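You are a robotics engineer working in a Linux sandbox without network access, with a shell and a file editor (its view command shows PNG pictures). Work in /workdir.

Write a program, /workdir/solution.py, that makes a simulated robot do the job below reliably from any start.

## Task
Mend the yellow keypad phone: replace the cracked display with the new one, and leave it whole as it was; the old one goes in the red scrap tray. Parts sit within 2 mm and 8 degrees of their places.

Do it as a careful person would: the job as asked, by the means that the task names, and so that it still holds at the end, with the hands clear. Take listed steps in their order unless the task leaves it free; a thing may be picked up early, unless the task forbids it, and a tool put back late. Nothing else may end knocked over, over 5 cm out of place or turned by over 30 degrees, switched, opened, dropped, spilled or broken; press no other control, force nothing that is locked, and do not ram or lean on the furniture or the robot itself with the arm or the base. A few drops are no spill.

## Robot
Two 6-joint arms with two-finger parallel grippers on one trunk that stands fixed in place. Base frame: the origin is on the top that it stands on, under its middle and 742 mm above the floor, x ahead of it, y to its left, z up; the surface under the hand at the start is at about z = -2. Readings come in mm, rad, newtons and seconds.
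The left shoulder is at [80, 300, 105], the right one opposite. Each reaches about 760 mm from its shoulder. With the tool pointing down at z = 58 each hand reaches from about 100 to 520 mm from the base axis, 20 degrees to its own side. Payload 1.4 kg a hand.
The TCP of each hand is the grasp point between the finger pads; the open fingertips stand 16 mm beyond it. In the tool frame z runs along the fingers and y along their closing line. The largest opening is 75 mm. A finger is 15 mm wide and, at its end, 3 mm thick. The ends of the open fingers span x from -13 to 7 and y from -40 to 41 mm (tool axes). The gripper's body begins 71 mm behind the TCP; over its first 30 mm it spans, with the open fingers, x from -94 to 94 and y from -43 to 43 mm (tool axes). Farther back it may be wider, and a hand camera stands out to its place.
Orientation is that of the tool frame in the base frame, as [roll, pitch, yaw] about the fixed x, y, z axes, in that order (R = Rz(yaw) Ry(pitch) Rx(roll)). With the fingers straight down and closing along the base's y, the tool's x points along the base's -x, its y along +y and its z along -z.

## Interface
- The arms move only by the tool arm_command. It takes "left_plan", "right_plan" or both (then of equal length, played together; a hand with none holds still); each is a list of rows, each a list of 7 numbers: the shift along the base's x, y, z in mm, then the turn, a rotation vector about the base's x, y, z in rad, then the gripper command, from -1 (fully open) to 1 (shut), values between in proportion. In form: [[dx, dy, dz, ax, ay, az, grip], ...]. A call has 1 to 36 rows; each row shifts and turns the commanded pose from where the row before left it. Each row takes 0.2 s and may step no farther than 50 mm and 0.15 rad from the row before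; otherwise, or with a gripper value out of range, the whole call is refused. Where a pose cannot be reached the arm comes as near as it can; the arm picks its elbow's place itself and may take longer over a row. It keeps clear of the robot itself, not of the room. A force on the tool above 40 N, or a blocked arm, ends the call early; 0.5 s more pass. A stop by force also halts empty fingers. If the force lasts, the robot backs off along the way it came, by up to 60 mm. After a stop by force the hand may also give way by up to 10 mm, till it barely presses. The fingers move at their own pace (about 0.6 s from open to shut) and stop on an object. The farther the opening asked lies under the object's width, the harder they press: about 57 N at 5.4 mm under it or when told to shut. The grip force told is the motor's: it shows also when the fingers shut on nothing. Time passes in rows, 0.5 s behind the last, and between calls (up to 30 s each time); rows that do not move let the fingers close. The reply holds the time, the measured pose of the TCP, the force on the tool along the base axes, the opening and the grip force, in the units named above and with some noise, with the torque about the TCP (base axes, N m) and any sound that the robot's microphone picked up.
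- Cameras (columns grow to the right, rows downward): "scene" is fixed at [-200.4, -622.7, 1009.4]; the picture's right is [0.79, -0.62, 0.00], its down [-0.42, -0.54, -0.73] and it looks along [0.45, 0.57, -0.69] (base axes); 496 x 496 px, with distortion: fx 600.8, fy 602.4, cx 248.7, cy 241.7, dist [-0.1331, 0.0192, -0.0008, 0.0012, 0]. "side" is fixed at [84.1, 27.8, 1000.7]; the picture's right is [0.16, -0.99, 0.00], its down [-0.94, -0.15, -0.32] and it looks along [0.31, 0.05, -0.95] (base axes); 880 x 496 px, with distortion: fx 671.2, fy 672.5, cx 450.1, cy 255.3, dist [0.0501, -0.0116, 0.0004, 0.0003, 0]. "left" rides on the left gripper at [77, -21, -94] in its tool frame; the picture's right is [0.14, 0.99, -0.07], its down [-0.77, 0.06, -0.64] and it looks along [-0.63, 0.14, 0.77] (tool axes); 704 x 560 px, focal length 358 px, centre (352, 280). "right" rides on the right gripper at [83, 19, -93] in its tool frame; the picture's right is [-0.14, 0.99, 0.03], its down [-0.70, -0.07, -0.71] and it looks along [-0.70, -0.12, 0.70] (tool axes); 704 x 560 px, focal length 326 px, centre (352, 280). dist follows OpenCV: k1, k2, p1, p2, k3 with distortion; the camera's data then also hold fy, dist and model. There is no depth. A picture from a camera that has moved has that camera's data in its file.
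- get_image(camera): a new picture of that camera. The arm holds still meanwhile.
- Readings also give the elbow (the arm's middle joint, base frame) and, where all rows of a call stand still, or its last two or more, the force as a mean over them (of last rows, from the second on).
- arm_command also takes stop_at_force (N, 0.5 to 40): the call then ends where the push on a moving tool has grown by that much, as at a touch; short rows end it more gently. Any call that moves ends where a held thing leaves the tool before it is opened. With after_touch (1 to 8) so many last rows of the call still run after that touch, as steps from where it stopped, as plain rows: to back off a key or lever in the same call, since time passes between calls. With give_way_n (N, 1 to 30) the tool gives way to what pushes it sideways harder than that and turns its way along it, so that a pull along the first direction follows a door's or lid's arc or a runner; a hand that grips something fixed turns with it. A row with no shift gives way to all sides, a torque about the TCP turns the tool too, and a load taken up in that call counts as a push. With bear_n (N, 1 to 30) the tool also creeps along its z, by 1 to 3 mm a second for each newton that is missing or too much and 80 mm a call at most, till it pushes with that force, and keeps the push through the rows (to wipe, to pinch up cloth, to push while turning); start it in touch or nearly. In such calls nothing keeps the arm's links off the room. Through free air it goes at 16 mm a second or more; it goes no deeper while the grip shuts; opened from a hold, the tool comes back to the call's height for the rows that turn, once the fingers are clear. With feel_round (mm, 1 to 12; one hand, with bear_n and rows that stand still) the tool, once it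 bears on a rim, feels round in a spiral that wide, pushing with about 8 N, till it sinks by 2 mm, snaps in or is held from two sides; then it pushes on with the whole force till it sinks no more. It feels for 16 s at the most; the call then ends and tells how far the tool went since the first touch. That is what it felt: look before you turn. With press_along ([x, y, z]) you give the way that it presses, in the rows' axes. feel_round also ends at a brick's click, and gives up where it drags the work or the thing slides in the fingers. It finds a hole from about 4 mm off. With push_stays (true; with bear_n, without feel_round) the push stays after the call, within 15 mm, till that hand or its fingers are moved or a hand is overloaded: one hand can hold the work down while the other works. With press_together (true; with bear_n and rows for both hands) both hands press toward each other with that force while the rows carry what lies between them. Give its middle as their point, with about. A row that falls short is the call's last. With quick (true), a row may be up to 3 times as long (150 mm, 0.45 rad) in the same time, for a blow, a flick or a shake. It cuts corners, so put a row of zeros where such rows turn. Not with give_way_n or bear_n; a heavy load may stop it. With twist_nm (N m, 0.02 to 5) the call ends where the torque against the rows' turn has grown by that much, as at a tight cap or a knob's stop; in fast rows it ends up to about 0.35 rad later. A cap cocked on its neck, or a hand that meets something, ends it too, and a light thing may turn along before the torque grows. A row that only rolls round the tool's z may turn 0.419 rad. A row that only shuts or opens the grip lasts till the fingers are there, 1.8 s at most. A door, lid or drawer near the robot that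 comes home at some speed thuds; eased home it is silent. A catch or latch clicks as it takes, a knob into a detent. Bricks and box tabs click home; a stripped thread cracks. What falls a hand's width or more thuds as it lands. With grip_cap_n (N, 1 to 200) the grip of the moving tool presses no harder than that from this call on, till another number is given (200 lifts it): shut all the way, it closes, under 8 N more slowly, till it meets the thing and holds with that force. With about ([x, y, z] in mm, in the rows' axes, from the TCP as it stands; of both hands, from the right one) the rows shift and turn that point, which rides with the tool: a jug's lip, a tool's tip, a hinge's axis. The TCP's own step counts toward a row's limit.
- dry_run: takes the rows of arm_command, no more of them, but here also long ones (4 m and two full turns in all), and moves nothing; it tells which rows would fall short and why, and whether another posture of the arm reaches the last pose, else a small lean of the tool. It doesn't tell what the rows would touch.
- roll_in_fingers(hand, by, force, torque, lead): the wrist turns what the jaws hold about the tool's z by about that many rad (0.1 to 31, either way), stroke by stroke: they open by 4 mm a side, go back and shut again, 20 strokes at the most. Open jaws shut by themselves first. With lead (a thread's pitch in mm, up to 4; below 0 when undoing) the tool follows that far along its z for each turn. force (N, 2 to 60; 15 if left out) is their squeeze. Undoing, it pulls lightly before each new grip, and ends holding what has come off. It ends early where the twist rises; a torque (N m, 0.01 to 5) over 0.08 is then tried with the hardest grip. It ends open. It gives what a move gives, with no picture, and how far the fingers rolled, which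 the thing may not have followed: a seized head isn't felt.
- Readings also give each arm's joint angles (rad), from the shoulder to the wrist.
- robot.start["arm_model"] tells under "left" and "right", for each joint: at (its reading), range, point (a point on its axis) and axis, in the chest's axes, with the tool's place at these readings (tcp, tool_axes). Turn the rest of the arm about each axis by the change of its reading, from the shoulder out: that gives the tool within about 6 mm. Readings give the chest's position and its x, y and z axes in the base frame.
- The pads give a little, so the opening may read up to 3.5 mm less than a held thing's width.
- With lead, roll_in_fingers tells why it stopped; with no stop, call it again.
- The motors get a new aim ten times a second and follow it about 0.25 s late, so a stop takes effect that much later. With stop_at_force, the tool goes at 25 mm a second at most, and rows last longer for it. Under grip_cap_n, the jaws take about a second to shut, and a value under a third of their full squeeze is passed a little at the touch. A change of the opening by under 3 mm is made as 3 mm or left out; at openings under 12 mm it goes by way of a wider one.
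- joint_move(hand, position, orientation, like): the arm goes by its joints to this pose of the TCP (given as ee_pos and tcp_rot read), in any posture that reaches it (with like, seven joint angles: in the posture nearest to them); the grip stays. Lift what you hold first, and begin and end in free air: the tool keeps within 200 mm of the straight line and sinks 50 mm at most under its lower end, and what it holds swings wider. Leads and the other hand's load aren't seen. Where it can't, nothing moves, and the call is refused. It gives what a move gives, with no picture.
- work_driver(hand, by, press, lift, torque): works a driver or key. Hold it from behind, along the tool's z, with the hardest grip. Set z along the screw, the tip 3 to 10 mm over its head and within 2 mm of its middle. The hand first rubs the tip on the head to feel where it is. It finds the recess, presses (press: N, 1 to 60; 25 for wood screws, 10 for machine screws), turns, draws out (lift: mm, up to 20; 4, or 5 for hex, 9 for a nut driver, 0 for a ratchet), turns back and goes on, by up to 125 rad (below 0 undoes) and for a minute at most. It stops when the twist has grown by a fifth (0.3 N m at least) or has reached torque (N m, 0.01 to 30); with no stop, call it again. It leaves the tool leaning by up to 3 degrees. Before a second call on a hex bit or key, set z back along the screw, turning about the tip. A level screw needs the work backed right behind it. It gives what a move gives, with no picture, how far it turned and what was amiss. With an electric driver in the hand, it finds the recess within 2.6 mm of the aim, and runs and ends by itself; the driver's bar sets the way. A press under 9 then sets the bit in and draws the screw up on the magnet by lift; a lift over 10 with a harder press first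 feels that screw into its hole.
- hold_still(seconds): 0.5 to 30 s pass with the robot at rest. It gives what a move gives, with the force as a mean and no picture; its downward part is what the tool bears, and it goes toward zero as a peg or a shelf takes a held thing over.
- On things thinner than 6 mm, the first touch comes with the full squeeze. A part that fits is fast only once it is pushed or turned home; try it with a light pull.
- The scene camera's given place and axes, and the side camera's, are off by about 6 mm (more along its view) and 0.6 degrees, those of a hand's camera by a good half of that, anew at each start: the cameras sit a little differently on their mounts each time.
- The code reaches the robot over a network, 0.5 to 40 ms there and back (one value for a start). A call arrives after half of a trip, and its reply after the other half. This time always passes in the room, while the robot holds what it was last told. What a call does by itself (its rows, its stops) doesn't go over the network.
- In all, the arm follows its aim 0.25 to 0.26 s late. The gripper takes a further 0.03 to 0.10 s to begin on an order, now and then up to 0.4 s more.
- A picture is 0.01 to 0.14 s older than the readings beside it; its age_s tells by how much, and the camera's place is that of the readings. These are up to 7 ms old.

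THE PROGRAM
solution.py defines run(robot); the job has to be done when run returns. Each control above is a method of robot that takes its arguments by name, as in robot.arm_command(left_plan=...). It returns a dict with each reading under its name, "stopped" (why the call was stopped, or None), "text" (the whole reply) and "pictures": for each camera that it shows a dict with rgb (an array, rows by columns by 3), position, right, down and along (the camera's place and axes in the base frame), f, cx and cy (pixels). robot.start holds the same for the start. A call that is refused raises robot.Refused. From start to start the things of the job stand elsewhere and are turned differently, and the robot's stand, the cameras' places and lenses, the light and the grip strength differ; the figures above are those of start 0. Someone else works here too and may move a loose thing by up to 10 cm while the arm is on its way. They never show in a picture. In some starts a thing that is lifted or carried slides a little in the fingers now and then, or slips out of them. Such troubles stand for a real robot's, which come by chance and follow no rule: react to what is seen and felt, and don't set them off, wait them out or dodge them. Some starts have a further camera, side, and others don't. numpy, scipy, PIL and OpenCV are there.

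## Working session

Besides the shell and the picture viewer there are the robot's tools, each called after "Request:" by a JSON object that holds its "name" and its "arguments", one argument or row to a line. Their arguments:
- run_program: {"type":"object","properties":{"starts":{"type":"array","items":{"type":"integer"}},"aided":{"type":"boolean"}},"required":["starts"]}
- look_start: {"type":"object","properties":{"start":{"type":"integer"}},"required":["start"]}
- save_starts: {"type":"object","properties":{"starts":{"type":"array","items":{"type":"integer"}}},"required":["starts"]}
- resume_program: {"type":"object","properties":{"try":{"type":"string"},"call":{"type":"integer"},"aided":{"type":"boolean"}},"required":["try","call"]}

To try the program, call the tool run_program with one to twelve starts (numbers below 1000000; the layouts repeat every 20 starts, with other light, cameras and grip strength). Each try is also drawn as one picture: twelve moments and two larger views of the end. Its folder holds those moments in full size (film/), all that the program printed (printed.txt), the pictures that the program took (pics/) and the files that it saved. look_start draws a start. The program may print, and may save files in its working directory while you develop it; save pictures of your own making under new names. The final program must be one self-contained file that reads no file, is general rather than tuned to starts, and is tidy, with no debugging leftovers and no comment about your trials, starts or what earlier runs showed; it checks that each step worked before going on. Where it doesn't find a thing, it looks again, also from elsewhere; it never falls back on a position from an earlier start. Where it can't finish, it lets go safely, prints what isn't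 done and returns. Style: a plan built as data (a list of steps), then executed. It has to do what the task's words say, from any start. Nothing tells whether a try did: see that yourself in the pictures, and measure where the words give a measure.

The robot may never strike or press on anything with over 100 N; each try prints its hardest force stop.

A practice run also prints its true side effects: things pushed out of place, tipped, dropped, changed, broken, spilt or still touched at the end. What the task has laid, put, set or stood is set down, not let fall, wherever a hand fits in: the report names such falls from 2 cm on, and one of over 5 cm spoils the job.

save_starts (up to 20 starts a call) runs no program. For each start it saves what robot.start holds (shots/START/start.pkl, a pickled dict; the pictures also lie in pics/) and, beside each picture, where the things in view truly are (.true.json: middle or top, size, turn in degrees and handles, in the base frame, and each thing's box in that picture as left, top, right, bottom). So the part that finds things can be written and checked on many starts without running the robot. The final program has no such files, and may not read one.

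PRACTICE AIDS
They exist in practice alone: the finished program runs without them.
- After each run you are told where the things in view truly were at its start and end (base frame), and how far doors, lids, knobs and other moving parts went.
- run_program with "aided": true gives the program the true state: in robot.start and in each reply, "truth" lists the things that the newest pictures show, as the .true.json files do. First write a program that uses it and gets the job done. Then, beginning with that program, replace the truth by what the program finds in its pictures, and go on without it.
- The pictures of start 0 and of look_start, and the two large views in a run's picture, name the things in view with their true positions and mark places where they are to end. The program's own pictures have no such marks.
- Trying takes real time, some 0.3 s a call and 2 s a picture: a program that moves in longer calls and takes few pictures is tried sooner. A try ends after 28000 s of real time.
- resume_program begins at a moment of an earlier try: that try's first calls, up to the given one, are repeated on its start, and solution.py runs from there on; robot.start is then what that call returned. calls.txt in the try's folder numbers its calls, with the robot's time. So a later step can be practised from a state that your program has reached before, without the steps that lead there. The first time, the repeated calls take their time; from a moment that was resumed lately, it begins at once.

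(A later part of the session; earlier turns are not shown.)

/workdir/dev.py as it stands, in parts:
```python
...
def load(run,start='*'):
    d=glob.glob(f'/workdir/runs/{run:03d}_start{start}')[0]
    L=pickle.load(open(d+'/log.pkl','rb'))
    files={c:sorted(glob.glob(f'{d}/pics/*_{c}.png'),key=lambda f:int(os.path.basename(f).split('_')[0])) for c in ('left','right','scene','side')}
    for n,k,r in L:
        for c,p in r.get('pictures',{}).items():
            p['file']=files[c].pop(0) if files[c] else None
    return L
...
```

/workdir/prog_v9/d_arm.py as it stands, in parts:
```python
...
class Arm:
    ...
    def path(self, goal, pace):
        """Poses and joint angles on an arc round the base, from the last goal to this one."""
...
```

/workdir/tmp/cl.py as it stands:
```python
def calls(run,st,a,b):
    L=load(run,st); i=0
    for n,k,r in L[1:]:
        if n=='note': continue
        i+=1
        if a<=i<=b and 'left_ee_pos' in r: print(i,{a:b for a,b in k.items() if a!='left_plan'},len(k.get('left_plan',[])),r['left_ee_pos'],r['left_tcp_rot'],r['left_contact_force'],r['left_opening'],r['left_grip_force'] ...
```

Request:
{"name": "run_program", "arguments": {
  "starts": [144,145,146,147,148,149,150,151,152,153,154,155]
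}}

```text
start 144: the program ran to its end; ended at 1052 s after 540 calls; force stops 0; side effects: none; picture: runs/085_start144/film.png
truly, at the start (base frame, mm): new display middle [439.0, 1.0, 6.0], turned -102.0 degrees; keypad phone front middle [339.0, 134.0, 21.0], turned -93.0 degrees; yellow phone cover middle [339.0, 134.0, 25.0], turned -93.0 degrees; red scrap tray top [410.0, 295.0, -4.0], turned -95.0 degrees; red scrap tray middle [410.0, 295.0, 3.0], turned -95.0 degrees; small main board middle [379.0, -316.0, 4.0], turned -93.0 degrees; phone earpiece middle [439.0, -289.0, 4.0], turned -93.0 degrees; large shield middle [382.0, -242.0, 4.0], turned -93.0 degrees; rear camera middle [437.0, -338.0, 5.0], turned -93.0 degrees; front camera middle [441.0, -240.0, 4.0], turned -93.0 degrees; blue parts mat middle [327.0, -261.0, -3.0], turned -93.0 degrees; sim reader middle [318.0, -237.0, 4.0], turned -93.0 degrees; small shield middle [384.0, -189.0, 4.0], turned -93.0 degrees; headphone jack middle [443.0, -194.0, 4.0], turned -93.0 degrees; memory card reader middle [320.0, -188.0, 4.0], turned -93.0 degrees; small phone frame middle [261.0, -313.0, 4.0], turned -93.0 degrees
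truly, at the end (base frame, mm): new display middle [360.0, 133.0, 20.0], turned -93.0 degrees; keypad phone front middle [339.0, 134.0, 21.0], turned -93.0 degrees; yellow phone cover middle [339.0, 134.0, 25.0], turned -93.0 degrees; cracked display middle [412.0, 296.0, -2.0], turned -93.0 degrees; red scrap tray top [410.0, 295.0, -4.0], turned -95.0 degrees; small main board middle [379.0, -316.0, 4.0], turned -93.0 degrees; phone earpiece middle [439.0, -289.0, 4.0], turned -93.0 degrees; large shield middle [382.0, -242.0, 4.0], turned -93.0 degrees; rear camera middle [437.0, -338.0, 5.0], turned -93.0 degrees; front camera middle [441.0, -240.0, 4.0], turned -93.0 degrees; blue parts mat middle [327.0, -261.0, -3.0], turned -93.0 degrees; sim reader middle [318.0, -237.0, 4.0], turned -93.0 degrees; small shield middle [384.0, -189.0, 4.0], turned -93.0 degrees; headphone jack middle [443.0, -194.0, 4.0], turned -93.0 degrees; memory card reader middle [320.0, -188.0, 4.0], turned -93.0 degrees; small phone frame middle [261.0, -313.0, 4.0], turned -93.0 degrees
The phone is mended and the cracked display lies in the tray.

start 145: the program ran to its end; ended at 989 s after 530 calls; force stops 0; side effects: none; picture: runs/085_start145/film.png
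truly, at the start (base frame, mm): new display middle [426.0, 53.0, 8.0], turned -95.0 degrees; keypad phone front middle [356.0, 169.0, 22.0], turned -95.0 degrees; yellow phone cover middle [356.0, 169.0, 26.0], turned -95.0 degrees; red scrap tray top [461.0, 331.0, -2.0], turned -92.0 degrees; rear camera middle [429.0, -297.0, 9.0], turned -95.0 degrees; small main board middle [375.0, -276.0, 7.0], turned -95.0 degrees; phone earpiece middle [433.0, -255.0, 8.0], turned -95.0 degrees; red scrap tray middle [461.0, 331.0, 5.0], turned -92.0 degrees; large shield middle [381.0, -211.0, 8.0], turned -95.0 degrees; front camera middle [436.0, -212.0, 8.0], turned -95.0 degrees; blue parts mat middle [328.0, -225.0, 0.0], turned -95.0 degrees; sim reader middle [321.0, -204.0, 8.0], turned -95.0 degrees; headphone jack middle [440.0, -171.0, 8.0], turned -95.0 degrees; small shield middle [384.0, -165.0, 8.0], turned -95.0 degrees; small phone frame middle [264.0, -269.0, 8.0], turned -95.0 degrees; memory card reader middle [324.0, -162.0, 8.0], turned -95.0 degrees
truly, at the end (base frame, mm): new display middle [375.0, 167.0, 21.0], turned -95.0 degrees; keypad phone front middle [356.0, 169.0, 22.0], turned -95.0 degrees; yellow phone cover middle [356.0, 169.0, 26.0], turned -95.0 degrees; cracked display middle [464.0, 333.0, 0.0], turned -95.0 degrees; red scrap tray top [461.0, 331.0, -2.0], turned -92.0 degrees; rear camera middle [429.0, -297.0, 9.0], turned -95.0 degrees; small main board middle [375.0, -276.0, 7.0], turned -95.0 degrees; phone earpiece middle [433.0, -255.0, 8.0], turned -95.0 degrees; large shield middle [381.0, -211.0, 8.0], turned -95.0 degrees; front camera middle [436.0, -212.0, 8.0], turned -95.0 degrees; blue parts mat middle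 [328.0, -225.0, 0.0], turned -95.0 degrees; sim reader middle [321.0, -204.0, 8.0], turned -95.0 degrees; headphone jack middle [440.0, -171.0, 8.0], turned -95.0 degrees; small shield middle [384.0, -165.0, 8.0], turned -95.0 degrees; small phone frame middle [264.0, -269.0, 8.0], turned -95.0 degrees; memory card reader middle [324.0, -162.0, 8.0], turned -95.0 degrees
park cradle: the arm stopped (stopped in row 4 (left hand): the held thing left the tool; the commanded pose is now the measured one)
The phone is mended and the cracked display lies in the tray.

start 146: the program ran to its end; ended at 1009 s after 519 calls; force stops 0; side effects: none; picture: runs/085_start146/film.png
truly, at the start (base frame, mm): new display middle [341.0, 32.0, 9.0], turned -82.0 degrees; keypad phone front middle [228.0, 170.0, 25.0], turned -76.0 degrees; yellow phone cover middle [228.0, 170.0, 30.0], turned -76.0 degrees; red scrap tray top [297.0, 329.0, -1.0], turned -81.0 degrees; red scrap tray middle [297.0, 329.0, 5.0], turned -81.0 degrees; small main board middle [390.0, -250.0, 8.0], turned -76.0 degrees; rear camera middle [451.0, -254.0, 9.0], turned -76.0 degrees; phone earpiece middle [440.0, -208.0, 8.0], turned -76.0 degrees; large shield middle [373.0, -181.0, 8.0], turned -76.0 degrees; blue parts mat middle [326.0, -213.0, 1.0], turned -76.0 degrees; small phone frame middle [277.0, -279.0, 9.0], turned -76.0 degrees; leaflet middle [477.0, 281.0, 123.0], turned -79.0 degrees; front camera middle [429.0, -163.0, 9.0], turned -76.0 degrees; sim reader middle [311.0, -193.0, 8.0], turned -76.0 degrees; vibration motor middle [259.0, -206.0, 8.0], turned -76.0 degrees; small shield middle [361.0, -131.0, 8.0], turned -76.0 degrees
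truly, at the end (base frame, mm): new display middle [249.0, 175.0, 25.0], turned -76.0 degrees; keypad phone front middle [228.0, 170.0, 25.0], turned -76.0 degrees; yellow phone cover middle [228.0, 170.0, 30.0], turned -76.0 degrees; cracked display middle [298.0, 333.0, 1.0], turned -76.0 degrees; red scrap tray top [297.0, 329.0, -1.0], turned -81.0 degrees; small main board middle [390.0, -250.0, 8.0], turned -76.0 degrees; rear camera middle [451.0, -254.0, 9.0], turned -76.0 degrees; phone earpiece middle [440.0, -208.0, 8.0], turned -76.0 degrees; large shield middle [373.0, -181.0, 8.0], turned -76.0 degrees; blue parts mat middle [326.0, -213.0, 1.0], turned -76.0 degrees; small phone frame middle [277.0, -279.0, 9.0], turned -76.0 degrees; front camera middle [429.0, -163.0, 9.0], turned -76.0 degrees; sim reader middle [311.0, -193.0, 8.0], turned -76.0 degrees; red scrap tray middle [297.0, 329.0, 5.0], turned -81.0 degrees; vibration motor middle [259.0, -206.0, 8.0], turned -76.0 degrees; small shield middle [361.0, -131.0, 8.0], turned -76.0 degrees
The phone is mended and the cracked display lies in the tray.

start 147: the program ran to its end; ended at 1033 s after 532 calls; force stops 0; side effects: none; picture: runs/085_start147/film.png
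truly, at the start (base frame, mm): new display middle [450.0, 43.0, 12.0], turned -78.0 degrees; keypad phone front middle [325.0, 141.0, 31.0], turned -82.0 degrees; yellow phone cover middle [325.0, 141.0, 35.0], turned -82.0 degrees; red scrap tray top [381.0, 315.0, 4.0], turned -80.0 degrees; red scrap tray middle [381.0, 315.0, 10.0], turned -80.0 degrees; small main board middle [449.0, -289.0, 12.0], turned -82.0 degrees; blue parts mat middle [384.0, -249.0, 5.0], turned -82.0 degrees; sim reader middle [371.0, -230.0, 12.0], turned -82.0 degrees; small phone frame middle [322.0, -309.0, 12.0], turned -82.0 degrees; large shield middle [440.0, -222.0, 12.0], turned -82.0 degrees; vibration motor middle [312.0, -238.0, 12.0], turned -82.0 degrees; memory card reader middle [364.0, -186.0, 12.0], turned -82.0 degrees; rear camera middle [516.0, -298.0, 13.0], turned -82.0 degrees; phone earpiece middle [509.0, -253.0, 12.0], turned -82.0 degrees; small shield middle [433.0, -174.0, 12.0], turned -82.0 degrees; front camera middle [503.0, -209.0, 13.0], turned -82.0 degrees
truly, at the end (base frame, mm): new display middle [347.0, 144.0, 30.0], turned -82.0 degrees; keypad phone front middle [325.0, 141.0, 31.0], turned -82.0 degrees; yellow phone cover middle [325.0, 141.0, 35.0], turned -82.0 degrees; cracked display middle [384.0, 316.0, 6.0], turned -82.0 degrees; red scrap tray top [381.0, 315.0, 4.0], turned -80.0 degrees; small main board middle [449.0, -289.0, 12.0], turned -82.0 degrees; blue parts mat middle [384.0, -249.0, 5.0], turned -82.0 degrees; sim reader middle [371.0, -230.0, 12.0], turned -82.0 degrees; small phone frame middle [322.0, -309.0, 12.0], turned -82.0 degrees; large shield middle [440.0, -222.0, 12.0], turned -82.0 degrees; vibration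 motor middle [312.0, -238.0, 12.0], turned -82.0 degrees; memory card reader middle [364.0, -186.0, 12.0], turned -82.0 degrees; rear camera middle [516.0, -298.0, 13.0], turned -82.0 degrees; phone earpiece middle [509.0, -253.0, 12.0], turned -82.0 degrees; small shield middle [433.0, -174.0, 12.0], turned -82.0 degrees; front camera middle [503.0, -209.0, 13.0], turned -82.0 degrees
park cradle: the arm stopped (stopped in row 5 (left hand): the held thing left the tool; the commanded pose is now the measured one)
The phone is mended and the cracked display lies in the tray.

start 148: the program ran to its end; ended at 1012 s after 532 calls; force stops 0; side effects: none; picture: runs/085_start148/film.png
truly, at the start (base frame, mm): new display middle [352.0, 80.0, 4.0], turned -83.0 degrees; yellow phone cover middle [236.0, 191.0, 21.0], turned -76.0 degrees; red scrap tray top [287.0, 374.0, -5.0], turned -72.0 degrees; leaflet middle [484.0, 299.0, 118.0], turned -78.0 degrees; small main board middle [405.0, -224.0, 3.0], turned -76.0 degrees; rear camera middle [471.0, -226.0, 4.0], turned -76.0 degrees; small phone frame middle [281.0, -257.0, 3.0], turned -76.0 degrees; phone earpiece middle [461.0, -182.0, 3.0], turned -76.0 degrees; blue parts mat middle [336.0, -191.0, -4.0], turned -76.0 degrees; large shield middle [389.0, -158.0, 3.0], turned -76.0 degrees; sim reader middle [321.0, -173.0, 3.0], turned -76.0 degrees; front camera middle [450.0, -139.0, 3.0], turned -76.0 degrees; vibration motor middle [264.0, -188.0, 3.0], turned -76.0 degrees; small shield middle [377.0, -111.0, 3.0], turned -76.0 degrees; memory card reader middle [310.0, -130.0, 3.0], turned -76.0 degrees; red scrap tray middle [287.0, 374.0, 1.0], turned -72.0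 degrees
truly, at the end (base frame, mm): new display middle [255.0, 195.0, 17.0], turned -76.0 degrees; keypad phone front middle [236.0, 191.0, 17.0], turned -76.0 degrees; yellow phone cover middle [236.0, 191.0, 21.0], turned -76.0 degrees; cracked display middle [288.0, 376.0, -4.0], turned -67.0 degrees; red scrap tray top [287.0, 374.0, -5.0], turned -72.0 degrees; small main board middle [405.0, -224.0, 3.0], turned -76.0 degrees; rear camera middle [471.0, -226.0, 4.0], turned -76.0 degrees; small phone frame middle [281.0, -257.0, 3.0], turned -76.0 degrees; phone earpiece middle [461.0, -182.0, 3.0], turned -76.0 degrees; blue parts mat middle [336.0, -191.0, -4.0], turned -76.0 degrees; large shield middle [389.0, -158.0, 3.0], turned -76.0 degrees; sim reader middle [321.0, -173.0, 3.0], turned -76.0 degrees; front camera middle [450.0, -139.0, 3.0], turned -76.0 degrees; grey parts mat middle [267.0, 42.0, -4.0], turned -83.0 degrees; vibration motor middle [264.0, -188.0, 3.0], turned -76.0 degrees; red scrap tray middle [287.0, 374.0, 1.0], turned -72.0 degrees
The phone is mended and the cracked display lies in the tray.

start 149: the program ran to its end; ended at 1214 s after 609 calls; force stops 0; side effects: none; picture: runs/085_start149/film.png
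truly, at the start (base frame, mm): new display middle [341.0, 113.0, 10.0], turned -79.0 degrees; keypad phone front middle [227.0, 232.0, 27.0], turned -76.0 degrees; yellow phone cover middle [227.0, 232.0, 31.0], turned -76.0 degrees; red scrap tray top [275.0, 414.0, 1.0], turned -74.0 degrees; leaflet middle [503.0, 254.0, 123.0], turned -78.0 degrees; small main board middle [393.0, -188.0, 10.0], turned -76.0 degrees; rear camera middle [451.0, -193.0, 11.0], turned -76.0 degrees; small phone frame middle [285.0, -218.0, 10.0], turned -76.0 degrees; phone earpiece middle [439.0, -146.0, 10.0], turned -76.0 degrees; blue parts mat middle [330.0, -149.0, 3.0], turned -76.0 degrees; large shield middle [374.0, -116.0, 10.0], turned -76.0 degrees; sim reader middle [315.0, -129.0, 10.0], turned -76.0 degrees; front camera middle [427.0, -98.0, 10.0], turned -76.0 degrees; vibration motor middle [266.0, -142.0, 10.0], turned -76.0 degrees; grey parts mat middle [254.0, 66.0, 3.0], turned -79.0 degrees; leaflet middle [649.0, -288.0, 123.0], turned -75.0 degrees
truly, at the end (base frame, mm): new display middle [248.0, 237.0, 26.0], turned -76.0 degrees; keypad phone front middle [227.0, 232.0, 27.0], turned -76.0 degrees; yellow phone cover middle [227.0, 232.0, 31.0], turned -76.0 degrees; cracked display middle [276.0, 417.0, 3.0], turned -76.0 degrees; red scrap tray top [275.0, 414.0, 1.0], turned -74.0 degrees; small main board middle [393.0, -188.0, 10.0], turned -76.0 degrees; rear camera middle [451.0, -193.0, 11.0], turned -76.0 degrees; small phone frame middle [285.0, -218.0, 10.0], turned -76.0 degrees; phone earpiece middle [439.0, -146.0, 10.0], turned -76.0 degrees; grey parts mat middle [254.0, 66.0, 3.0], turned -79.0 degrees; blue parts mat middle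 [330.0, -149.0, 3.0], turned -76.0 degrees; large shield middle [374.0, -116.0, 10.0], turned -76.0 degrees; sim reader middle [315.0, -129.0, 10.0], turned -76.0 degrees; front camera middle [427.0, -98.0, 10.0], turned -76.0 degrees; vibration motor middle [266.0, -142.0, 10.0], turned -76.0 degrees; leaflet middle [649.0, -288.0, 123.0], turned -75.0 degrees
lay_in new display: the arm stopped (stopped in row 5 (left hand): the held thing left the tool; the commanded pose is now the measured one)
snap_on cover: the cover is not in its seat
snap_on cover: the cover is not in its seat
The phone is mended and the cracked display lies in the tray.

start 150: the program ran to its end; ended at 1220 s after 581 calls; force stops 0; side effects: none; picture: runs/085_start150/film.png
truly, at the start (base frame, mm): new display middle [371.0, -52.0, 12.0], turned -88.0 degrees; keypad phone front middle [311.0, 95.0, 29.0], turned -91.0 degrees; yellow phone cover middle [311.0, 95.0, 34.0], turned -91.0 degrees; red scrap tray top [407.0, 255.0, 2.0], turned -97.0 degrees; front camera middle [428.0, -280.0, 13.0], turned -91.0 degrees; large shield middle [365.0, -283.0, 12.0], turned -91.0 degrees; red scrap tray middle [407.0, 255.0, 9.0], turned -97.0 degrees; phone earpiece middle [427.0, -323.0, 12.0], turned -91.0 degrees; headphone jack middle [429.0, -239.0, 13.0], turned -91.0 degrees; small shield middle [366.0, -236.0, 12.0], turned -91.0 degrees; small main board middle [364.0, -348.0, 12.0], turned -91.0 degrees; rear camera middle [426.0, -366.0, 13.0], turned -91.0 degrees; sim reader middle [297.0, -279.0, 12.0], turned -91.0 degrees; blue parts mat middle [307.0, -300.0, 4.0], turned -91.0 degrees; memory card reader middle [298.0, -236.0, 12.0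], turned -91.0 degrees; vibration motor middle [239.0, -278.0, 12.0], turned -91.0 degrees
truly, at the end (base frame, mm): new display middle [333.0, 95.0, 29.0], turned -91.0 degrees; keypad phone front middle [311.0, 95.0, 29.0], turned -91.0 degrees; yellow phone cover middle [311.0, 95.0, 34.0], turned -91.0 degrees; cracked display middle [410.0, 255.0, 4.0], turned -100.0 degrees; red scrap tray top [407.0, 255.0, 2.0], turned -97.0 degrees; front camera middle [428.0, -280.0, 13.0], turned -91.0 degrees; large shield middle [365.0, -283.0, 12.0], turned -91.0 degrees; phone earpiece middle [427.0, -323.0, 12.0], turned -91.0 degrees; headphone jack middle [429.0, -239.0, 13.0], turned -91.0 degrees; small shield middle [366.0, -236.0, 12.0], turned -91.0 degrees; small main board middle [364.0, -348.0, 12.0], turned -91.0 degrees; rear camera middle [426.0, -366.0, 13.0], turned -91.0 degrees; sim reader middle [297.0, -279.0, 12.0], turned -91.0 degrees; blue parts mat middle [307.0, -300.0, 4.0], turned -91.0 degrees; memory card reader middle [298.0, -236.0, 12.0], turned -91.0 degrees; vibration motor middle [239.0, -278.0, 12.0], turned -91.0 degrees
The phone is mended and the cracked display lies in the tray.

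start 151: the program ran to its end; ended at 1019 s after 512 calls; force stops 0; side effects: none; picture: runs/085_start151/film.png
truly, at the start (base frame, mm): new display middle [460.0, 1.0, 5.0], turned -98.0 degrees; keypad phone front middle [364.0, 123.0, 21.0], turned -95.0 degrees; yellow phone cover middle [364.0, 123.0, 26.0], turned -95.0 degrees; red scrap tray top [441.0, 217.0, -4.0], turned -99.0 degrees; large shield middle [392.0, -255.0, 3.0], turned -95.0 degrees; small main board middle [386.0, -328.0, 3.0], turned -95.0 degrees; phone earpiece middle [451.0, -304.0, 3.0], turned -95.0 degrees; front camera middle [455.0, -256.0, 4.0], turned -95.0 degrees; rear camera middle [447.0, -352.0, 4.0], turned -95.0 degrees; red scrap tray middle [441.0, 217.0, 2.0], turned -99.0 degrees; sim reader middle [324.0, -247.0, 3.0], turned -95.0 degrees; blue parts mat middle [333.0, -271.0, -3.0], turned -95.0 degrees; small shield middle [397.0, -203.0, 3.0], turned -95.0 degrees; headphone jack middle [460.0, -211.0, 4.0], turned -95.0 degrees; memory card reader middle [329.0, -199.0, 3.0], turned -95.0 degrees; vibration motor middle [267.0, -241.0, 4.0], turned -95.0 degrees
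truly, at the end (base frame, mm): new display middle [385.0, 121.0, 20.0], turned -95.0 degrees; keypad phone front middle [364.0, 123.0, 21.0], turned -95.0 degrees; yellow phone cover middle [364.0, 123.0, 26.0], turned -95.0 degrees; cracked display middle [444.0, 219.0, -2.0], turned -105.0 degrees; red scrap tray top [441.0, 217.0, -4.0], turned -99.0 degrees; large shield middle [392.0, -255.0, 3.0], turned -95.0 degrees; small main board middle [386.0, -328.0, 3.0], turned -95.0 degrees; phone earpiece middle [451.0, -304.0, 3.0], turned -95.0 degrees; front camera middle [455.0, -256.0, 4.0], turned -95.0 degrees; rear camera middle [447.0, -352.0, 4.0], turned -95.0 degrees; sim reader middle [324.0, -247.0, 3.0], turned -95.0 degrees; blue parts mat middle [333.0, -271.0, -3.0], turned -95.0 degrees; small shield middle [397.0, -203.0, 3.0], turned -95.0 degrees; headphone jack middle [460.0, -211.0, 4.0], turned -95.0 degrees; memory card reader middle [329.0, -199.0, 3.0], turned -95.0 degrees; vibration motor middle [267.0, -241.0, 4.0], turned -95.0 degrees
The phone is mended and the cracked display lies in the tray.

start 152: the program ran to its end; ended at 1162 s after 586 calls; force stops 0; side effects: none; picture: runs/085_start152/film.png
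truly, at the start (base frame, mm): new display middle [448.0, -46.0, 3.0], turned -90.0 degrees; keypad phone front middle [381.0, 110.0, 19.0], turned -95.0 degrees; yellow phone cover middle [381.0, 110.0, 23.0], turned -95.0 degrees; red scrap tray top [489.0, 235.0, -5.0], turned -100.0 degrees; large shield middle [413.0, -268.0, 3.0], turned -95.0 degrees; small main board middle [408.0, -340.0, 3.0], turned -95.0 degrees; sim reader middle [345.0, -260.0, 3.0], turned -95.0 degrees; blue parts mat middle [354.0, -284.0, -4.0], turned -95.0 degrees; phone earpiece middle [473.0, -316.0, 3.0], turned -95.0 degrees; small shield middle [418.0, -217.0, 3.0], turned -95.0 degrees; front camera middle [477.0, -269.0, 3.0], turned -95.0 degrees; memory card reader middle [349.0, -213.0, 3.0], turned -95.0 degrees; rear camera middle [469.0, -363.0, 4.0], turned -95.0 degrees; headphone jack middle [481.0, -224.0, 4.0], turned -95.0 degrees; red scrap tray middle [489.0, 235.0, 1.0], turned -100.0 degrees; vibration motor middle [287.0, -256.0, 3.0], turned -95.0 degrees
truly, at the end (base frame, mm): new display middle [401.0, 109.0, 18.0], turned -95.0 degrees; keypad phone front middle [381.0, 110.0, 19.0], turned -95.0 degrees; yellow phone cover middle [381.0, 110.0, 23.0], turned -95.0 degrees; cracked display middle [494.0, 235.0, -3.0], turned -95.0 degrees; red scrap tray top [489.0, 235.0, -5.0], turned -100.0 degrees; large shield middle [413.0, -268.0, 3.0], turned -95.0 degrees; small main board middle [408.0, -340.0, 3.0], turned -95.0 degrees; sim reader middle [345.0, -260.0, 3.0], turned -95.0 degrees; blue parts mat middle [354.0, -284.0, -4.0], turned -95.0 degrees; phone earpiece middle [473.0, -316.0, 3.0], turned -95.0 degrees; small shield middle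 [418.0, -217.0, 3.0], turned -95.0 degrees; front camera middle [477.0, -269.0, 3.0], turned -95.0 degrees; memory card reader middle [349.0, -213.0, 3.0], turned -95.0 degrees; rear camera middle [469.0, -363.0, 4.0], turned -95.0 degrees; headphone jack middle [481.0, -224.0, 4.0], turned -95.0 degrees; vibration motor middle [287.0, -256.0, 3.0], turned -95.0 degrees
The phone is mended and the cracked display lies in the tray.

start 153: the program ran to its end; ended at 979 s after 508 calls; force stops 0; side effects: none; picture: runs/085_start153/film.png
truly, at the start (base frame, mm): new display middle [342.0, 76.0, 10.0], turned -81.0 degrees; keypad phone front middle [310.0, 199.0, 25.0], turned -85.0 degrees; yellow phone cover middle [310.0, 199.0, 30.0], turned -85.0 degrees; red scrap tray top [371.0, 334.0, 2.0], turned -87.0 degrees; small main board middle [411.0, -241.0, 11.0], turned -85.0 degrees; red scrap tray middle [371.0, 334.0, 9.0], turned -87.0 degrees; rear camera middle [473.0, -255.0, 12.0], turned -85.0 degrees; phone earpiece middle [469.0, -207.0, 11.0], turned -85.0 degrees; small phone frame middle [289.0, -254.0, 11.0], turned -85.0 degrees; blue parts mat middle [350.0, -194.0, 4.0], turned -85.0 degrees; large shield middle [404.0, -169.0, 11.0], turned -85.0 degrees; sim reader middle [338.0, -172.0, 11.0], turned -85.0 degrees; front camera middle [465.0, -159.0, 12.0], turned -85.0 degrees; vibration motor middle [282.0, -177.0, 11.0], turned -85.0 degrees; leaflet middle [575.0, 193.0, 124.0], turned -81.0 degrees; small shield middle [400.0, -117.0, 11.0], turned -85.0 degrees
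truly, at the end (base frame, mm): new display middle [330.0, 200.0, 25.0], turned -85.0 degrees; keypad phone front middle [310.0, 199.0, 25.0], turned -85.0 degrees; yellow phone cover middle [310.0, 199.0, 30.0], turned -85.0 degrees; cracked display middle [371.0, 337.0, 4.0], turned -85.0 degrees; red scrap tray top [371.0, 334.0, 2.0], turned -87.0 degrees; small main board middle [411.0, -241.0, 11.0], turned -85.0 degrees; rear camera middle [473.0, -255.0, 12.0], turned -85.0 degrees; phone earpiece middle [469.0, -207.0, 11.0], turned -85.0 degrees; small phone frame middle [289.0, -254.0, 11.0], turned -85.0 degrees; blue parts mat middle [350.0, -194.0, 4.0], turned -85.0 degrees; large shield middle [404.0, -169.0, 11.0], turned -85.0 degrees; sim reader middle [338.0, -172.0, 11.0], turned -85.0 degrees; front camera middle [465.0, -159.0, 12.0], turned -85.0 degrees; vibration motor middle [282.0, -177.0, 11.0], turned -85.0 degrees; red scrap tray middle [371.0, 334.0, 9.0], turned -87.0 degrees; small shield middle [400.0, -117.0, 11.0], turned -85.0 degrees
The phone is mended and the cracked display lies in the tray.

start 154: the program ran to its end; ended at 1124 s after 563 calls; force stops 0; side effects: none; picture: runs/085_start154/film.png
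truly, at the start (base frame, mm): new display middle [423.0, -89.0, 11.0], turned -95.0 degrees; yellow phone cover middle [375.0, 73.0, 29.0], turned -96.0 degrees; red scrap tray top [490.0, 190.0, 1.0], turned -108.0 degrees; large shield middle [395.0, -306.0, 10.0], turned -96.0 degrees; small shield middle [401.0, -255.0, 10.0], turned -96.0 degrees; front camera middle [458.0, -309.0, 11.0], turned -96.0 degrees; headphone jack middle [463.0, -264.0, 11.0], turned -96.0 degrees; sim reader middle [328.0, -296.0, 10.0], turned -96.0 degrees; memory card reader middle [333.0, -249.0, 10.0], turned -96.0 degrees; phone earpiece middle [453.0, -356.0, 11.0], turned -96.0 degrees; small main board middle [388.0, -377.0, 10.0], turned -96.0 degrees; blue parts mat middle [336.0, -320.0, 3.0], turned -96.0 degrees; rear camera middle [448.0, -403.0, 11.0], turned -96.0 degrees; vibration motor middle [271.0, -290.0, 11.0], turned -96.0 degrees; red scrap tray middle [490.0, 190.0, 8.0], turned -108.0 degrees; small phone frame middle [263.0, -365.0, 11.0], turned -96.0 degrees
truly, at the end (base frame, mm): new display middle [395.0, 71.0, 24.0], turned -96.0 degrees; keypad phone front middle [375.0, 73.0, 25.0], turned -96.0 degrees; yellow phone cover middle [375.0, 73.0, 29.0], turned -96.0 degrees; cracked display middle [497.0, 190.0, 3.0], turned -105.0 degrees; red scrap tray top [490.0, 190.0, 1.0], turned -108.0 degrees; large shield middle [395.0, -306.0, 10.0], turned -96.0 degrees; small shield middle [401.0, -255.0, 10.0], turned -96.0 degrees; front camera middle [458.0, -309.0, 11.0], turned -96.0 degrees; headphone jack middle [463.0, -264.0, 11.0], turned -96.0 degrees; sim reader middle [328.0, -296.0, 10.0], turned -96.0 degrees; memory card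 reader middle [333.0, -249.0, 10.0], turned -96.0 degrees; phone earpiece middle [453.0, -356.0, 11.0], turned -96.0 degrees; small main board middle [388.0, -377.0, 10.0], turned -96.0 degrees; blue parts mat middle [336.0, -320.0, 3.0], turned -96.0 degrees; rear camera middle [448.0, -403.0, 11.0], turned -96.0 degrees; vibration motor middle [271.0, -290.0, 11.0], turned -96.0 degrees
park cradle: the arm stopped (stopped in row 4 (left hand): the held thing left the tool; the commanded pose is now the measured one)
mount battery: the battery is not where it was
The phone is mended and the cracked display lies in the tray.

start 155: the program ran to its end; ended at 969 s after 496 calls; force stops 0; side effects: none; picture: runs/085_start155/film.png
truly, at the start (base frame, mm): new display middle [345.0, 62.0, 7.0], turned -100.0 degrees; keypad phone front middle [349.0, 185.0, 25.0], turned -84.0 degrees; yellow phone cover middle [349.0, 185.0, 30.0], turned -84.0 degrees; red scrap tray top [440.0, 342.0, -2.0], turned -91.0 degrees; red scrap tray middle [440.0, 342.0, 5.0], turned -91.0 degrees; small phone frame middle [334.0, -264.0, 7.0], turned -84.0 degrees; small main board middle [461.0, -248.0, 6.0], turned -84.0 degrees; blue parts mat middle [397.0, -207.0, 0.0], turned -84.0 degrees; sim reader middle [384.0, -188.0, 7.0], turned -84.0 degrees; vibration motor middle [326.0, -194.0, 7.0], turned -84.0 degrees; large shield middle [453.0, -182.0, 6.0], turned -84.0 degrees; rear camera middle [526.0, -258.0, 8.0], turned -84.0 degrees; phone earpiece middle [521.0, -215.0, 7.0], turned -84.0 degrees; memory card reader middle [380.0, -144.0, 7.0], turned -84.0 degrees; small shield middle [448.0, -134.0, 6.0], turned -84.0 degrees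; front camera middle [516.0, -171.0, 7.0], turned -84.0 degrees
truly, at the end (base frame, mm): new display middle [371.0, 187.0, 24.0], turned -83.0 degrees; keypad phone front middle [349.0, 185.0, 25.0], turned -84.0 degrees; yellow phone cover middle [349.0, 185.0, 30.0], turned -84.0 degrees; cracked display middle [448.0, 344.0, 0.0], turned -93.0 degrees; small phone frame middle [334.0, -264.0, 7.0], turned -84.0 degrees; small main board middle [461.0, -248.0, 6.0], turned -84.0 degrees; blue parts mat middle [397.0, -207.0, 0.0], turned -84.0 degrees; sim reader middle [384.0, -188.0, 7.0], turned -84.0 degrees; vibration motor middle [326.0, -194.0, 7.0], turned -84.0 degrees; large shield middle [453.0, -182.0, 6.0], turned -84.0 degrees; rear camera middle [526.0, -258.0, 8.0], turned -84.0 degrees; phone earpiece middle [521.0, -215.0, 7.0], turned -84.0 degrees; memory card reader middle [380.0, -144.0, 7.0], turned -84.0 degrees; small shield middle [448.0, -134.0, 6.0], turned -84.0 degrees; grey parts mat middle [242.0, 50.0, 0.0], turned -100.0 degrees; front camera middle [516.0, -171.0, 7.0], turned -84.0 degrees
The phone is mended and the cracked display lies in the tray.
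```

```bash
cd /workdir && md5sum solution.py && ls runs/085_start154 && ls runs/085_start154/pics | sort -n | tail -3 && sed -n '1,3p' runs/085_start154/calls.txt | cut -c1-200; for s in 145 147 149 154; do echo "-- $s"; grep -n -i -B2 -A3 "left the tool" runs/085_start$s/calls.txt | cut -c1-170; done; cat $(ls runs/085_start154/pics/*_left.json | sort | tail -1) | head -c 600
```

```text
fe02cca572df57bb79cfb1ddd6b574df  solution.py
calls.txt
film
film.png
pics
printed.txt
solution.py
610_left.png
617_left.json
617_left.png
1 0.1 s get_image
2 3.6 s arm_command
3 4.8 s arm_command
-- 145
-- 147
-- 149
-- 154
{"position": [294.3, 67.2, 154.8], "right": [-0.099, 0.992, -0.0782], "down": [0.7813, 0.1261, 0.6113], "along": [0.6162, -0.0005, -0.7876], "f": 404.3, "cx": 352.0, "cy": 280.0, "age_s": 0.044}
```

View /workdir/runs/085_start149/film.png

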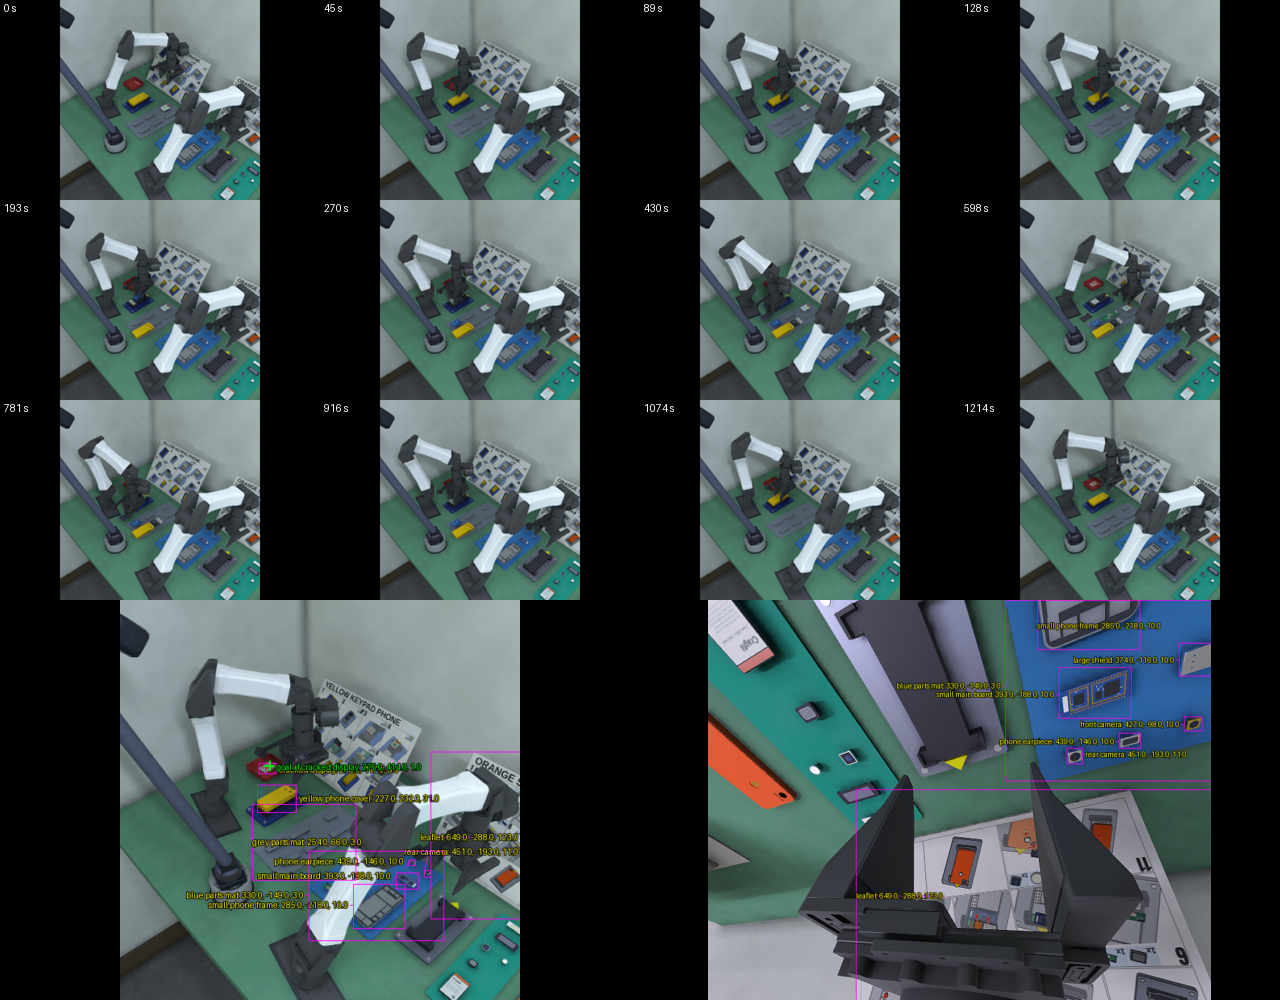

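```bash
cd /workdir && cat > tmp/t.py <<'E'
import glob,json,os,cv2,numpy as np
def pics(st):
    F=sorted(glob.glob(f'runs/085_start{st}/pics/*_left.png'),key=lambda f:int(os.path.basename(f).split('_')[0]))
    return F,np.array([json.load(open(f[:-3]+'json'))['position'] if os.path.exists(f[:-3]+'json') else (0,0,0) for f in F])
def tile(f,t):
    im=cv2.imread(f)[::-1,::-1][90:560,110:600]; im=(255*(im/255.)**.7).astype(np.uint8); im=cv2.resize(im,None,fx=.7,fy=.7,interpolation=cv2.INTER_AREA); cv2.putText(im,t,(4,16),0,.55,(0,0,255),2); return im
T=[]
for st in range(144,156):
    F,P=pics(st); near=np.linalg.norm(P[:,:2]-P[-1,:2],axis=1)<75; i=len(F)-1
    while near[i]: i-=1
    while not near[i]: i-=1
    T.append(tile(F[i],str(st)))
cv2.imwrite('tmp/m.png',np.vstack([np.hstack(T[k:k+4]) for k in (0,4,8)]))
# pictures right after each long run of pulls (the prying of a catch)
T=[]
for st in (145,147,154):
    F,P=pics(st); calls=[l.split()[-1] for l in open(f'runs/085_start{st}/calls.txt') if l.strip()]
    k=len(F)-calls.count('get_image')-1; run=0; hits=[]
    for n,c in enumerate(calls,1):
        if c=='get_image':
            k+=1
            if run>=9 and n<330: hits.append((n,run,k))
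            run=0
        else: run+=1
    print(st,hits)
    hits=[h for h in hits if np.linalg.norm(P[h[2],:2]-P[-1,:2])<75][-4:]
    T+=[tile(F[h[2]],f'{st}:{h[0]}') for h in hits]+[0*tile(F[0],'')]*(4-len(hits))
cv2.imwrite('tmp/m2.png',np.vstack([np.hstack(T[k:k+4]) for k in (0,4,8)]))
E
timeout 200 python - < tmp/t.py
```

```text
145 [(77, 23, 23), (141, 19, 36), (178, 13, 44), (233, 26, 53)]
147 [(76, 22, 23), (138, 16, 36), (179, 16, 43), (223, 22, 50), (242, 11, 53), (255, 9, 56)]
154 [(76, 20, 23), (132, 12, 36), (146, 9, 39), (166, 9, 43), (221, 24, 51), (240, 10, 55), (311, 11, 70)]
```

View /workdir/tmp/m.png

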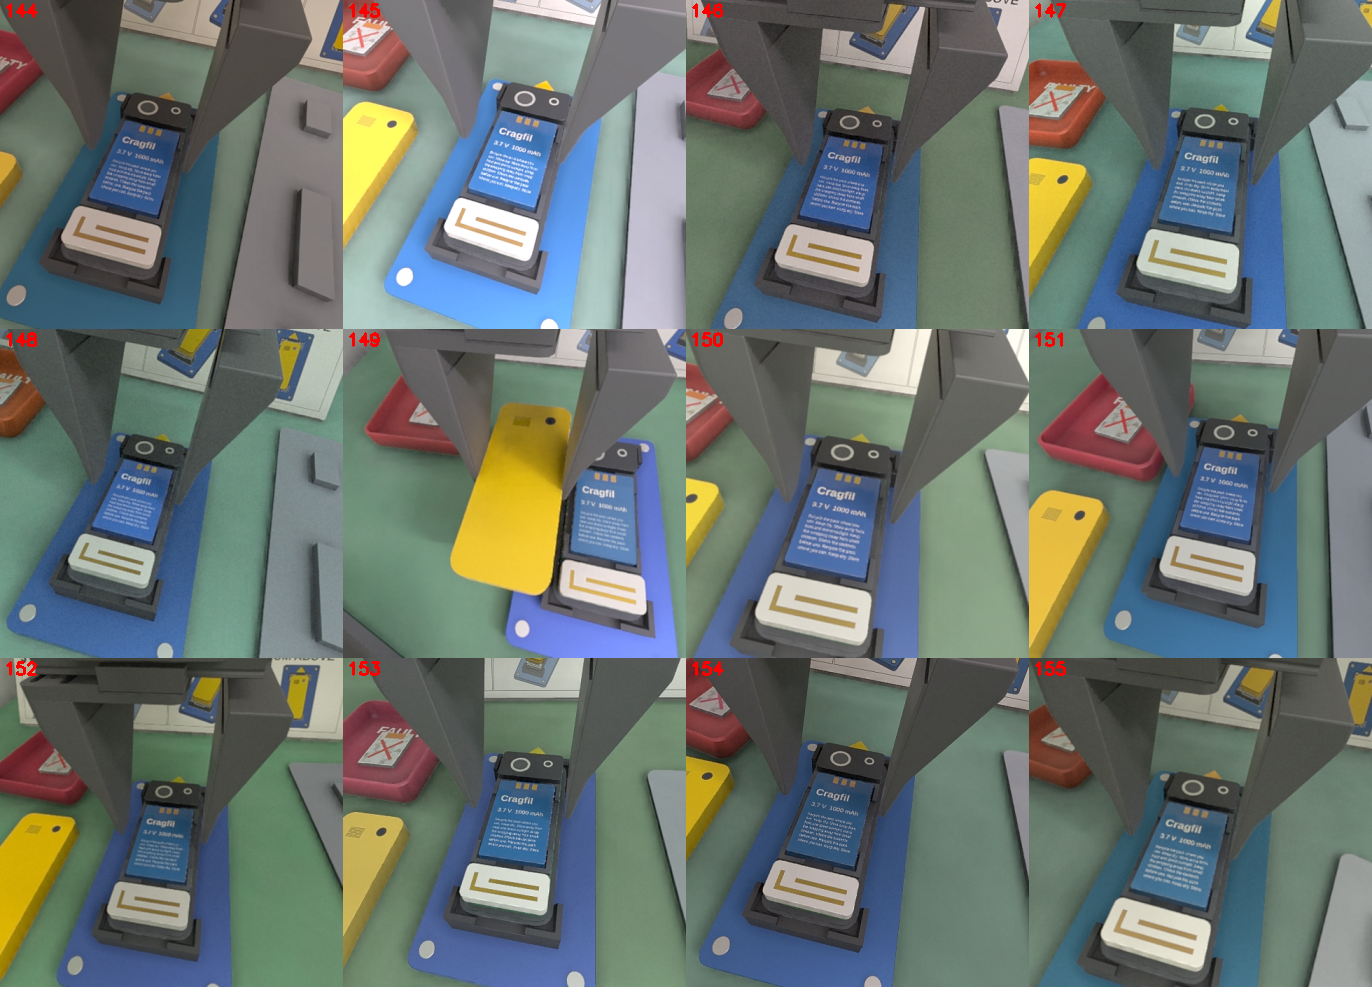

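View /workdir/tmp/m2.png

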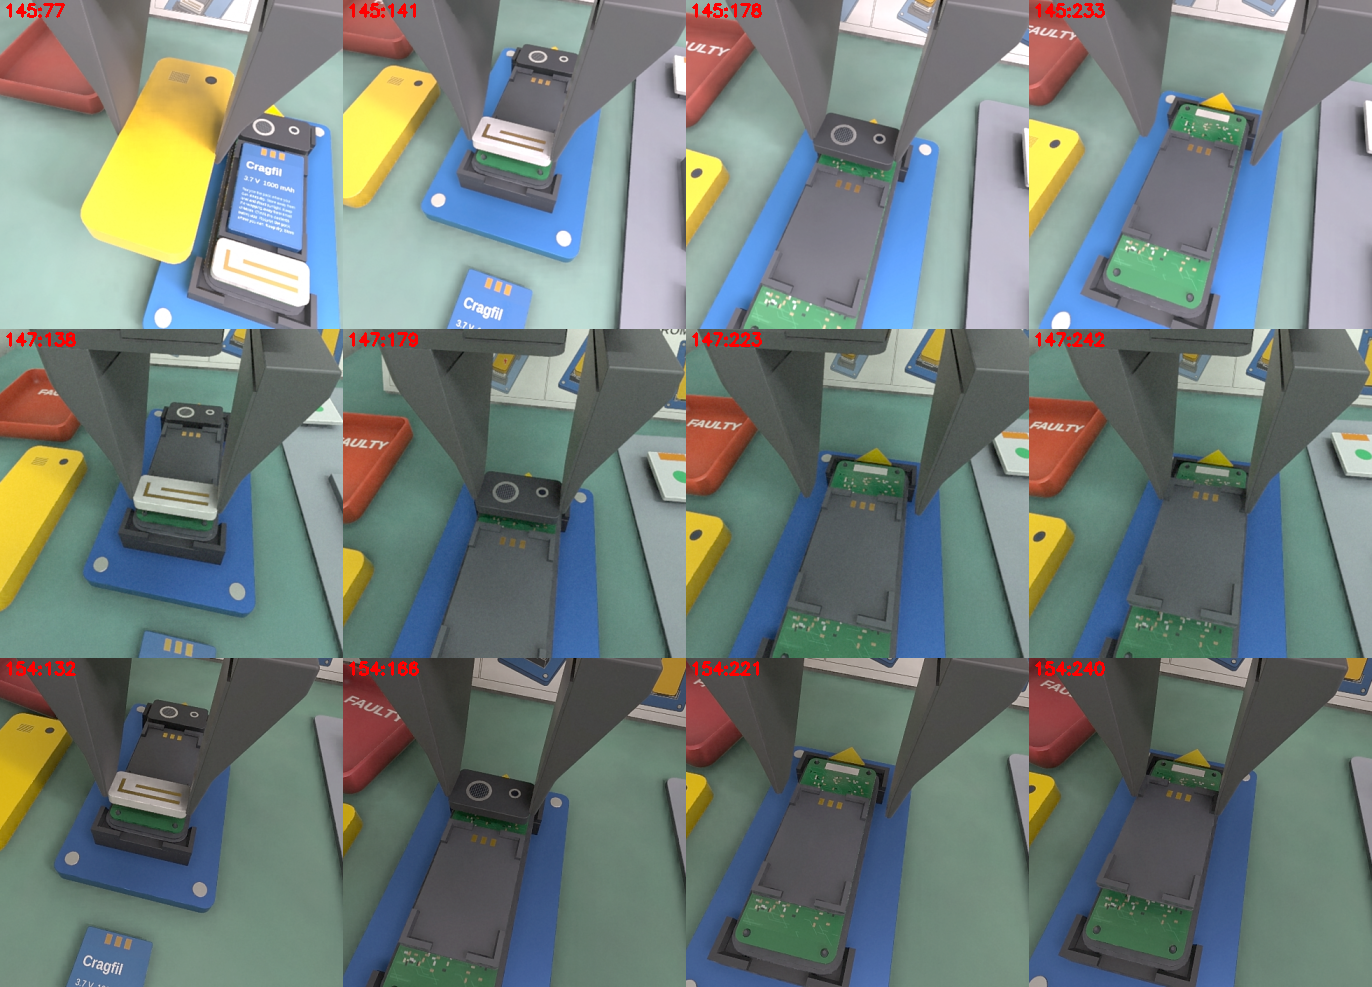

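```bash
cd /workdir && cat > tmp/t.py <<'E'
import glob,json,os,cv2,numpy as np
def pics(st): return sorted(glob.glob(f'runs/085_start{st}/pics/*_left.png'),key=lambda f:int(os.path.basename(f).split('_')[0]))
def tile(f,t):
    im=cv2.imread(f)[::-1,::-1][60:560,60:640]; im=(255*(im/255.)**.7).astype(np.uint8); im=cv2.resize(im,None,fx=.4,fy=.4,interpolation=cv2.INTER_AREA); cv2.putText(im,t,(4,16),0,.5,(0,0,255),2); return im
F=pics(149); tm=[float(l.split()[1]) for l in open('runs/085_start149/calls.txt') if 'get_image' in l]; k=len(F)-len(tm)+int(np.searchsorted(tm,585))
T=[tile(F[i],f'149:{i}') for i in range(k,k+12)]
F=pics(154); T+=[tile(F[i],f'154:{i}') for i in range(len(F)-27,len(F)-9)]
cv2.imwrite('tmp/m.png',np.vstack([np.hstack(T[k:k+6]) for k in range(0,30,6)]))
E
timeout 200 python - < tmp/t.py; cmp solution.py runs/085_start155/solution.py && echo "solution.py is the file that ran"
```

```text
solution.py is the file that ran
```

View /workdir/tmp/m.png

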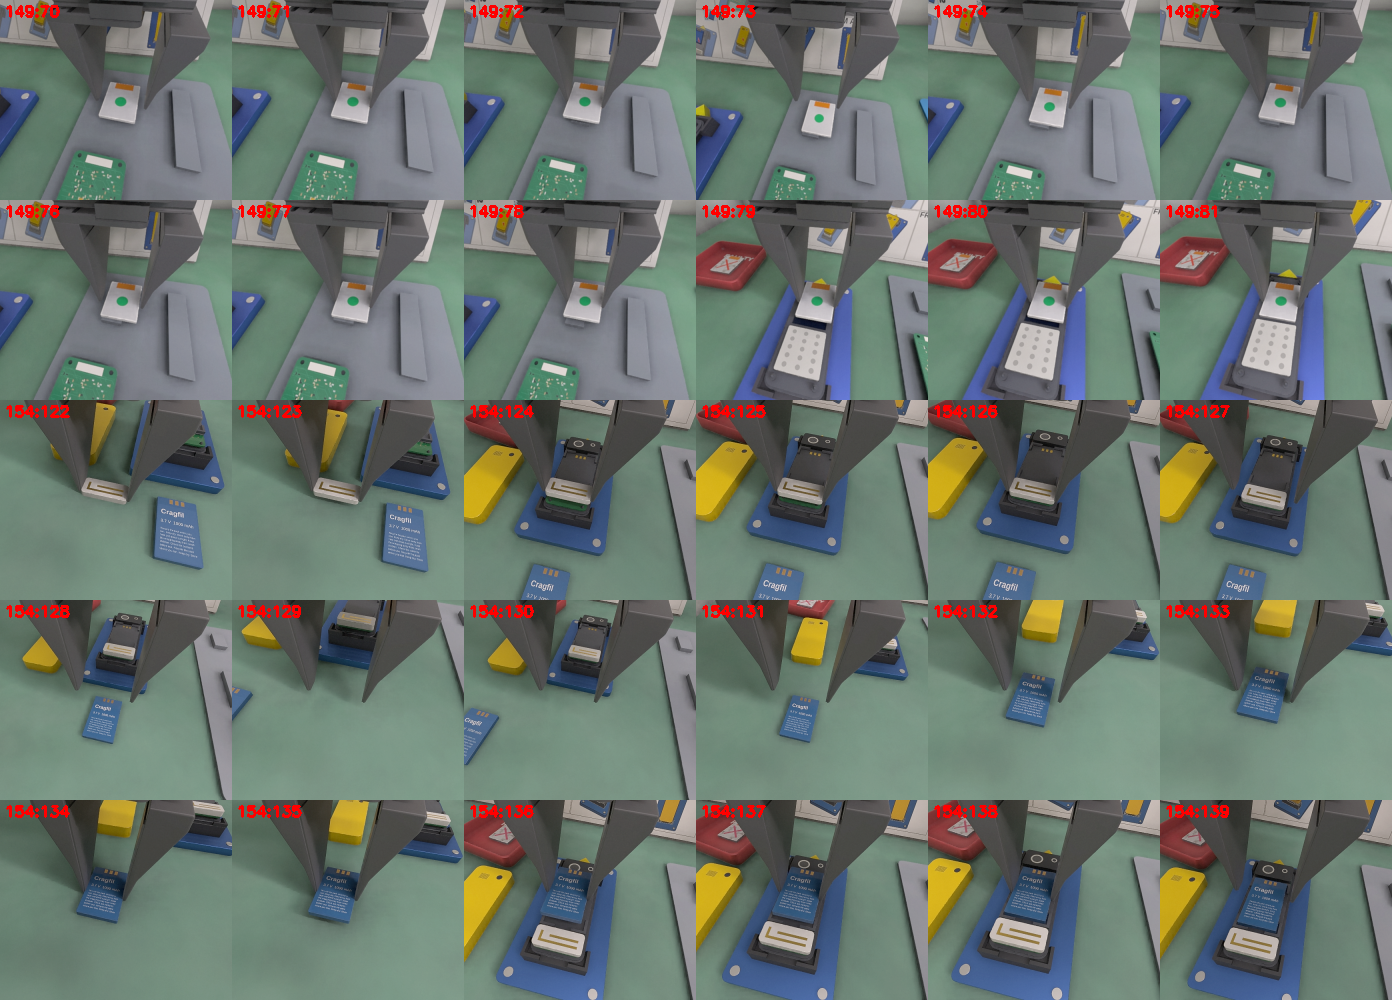

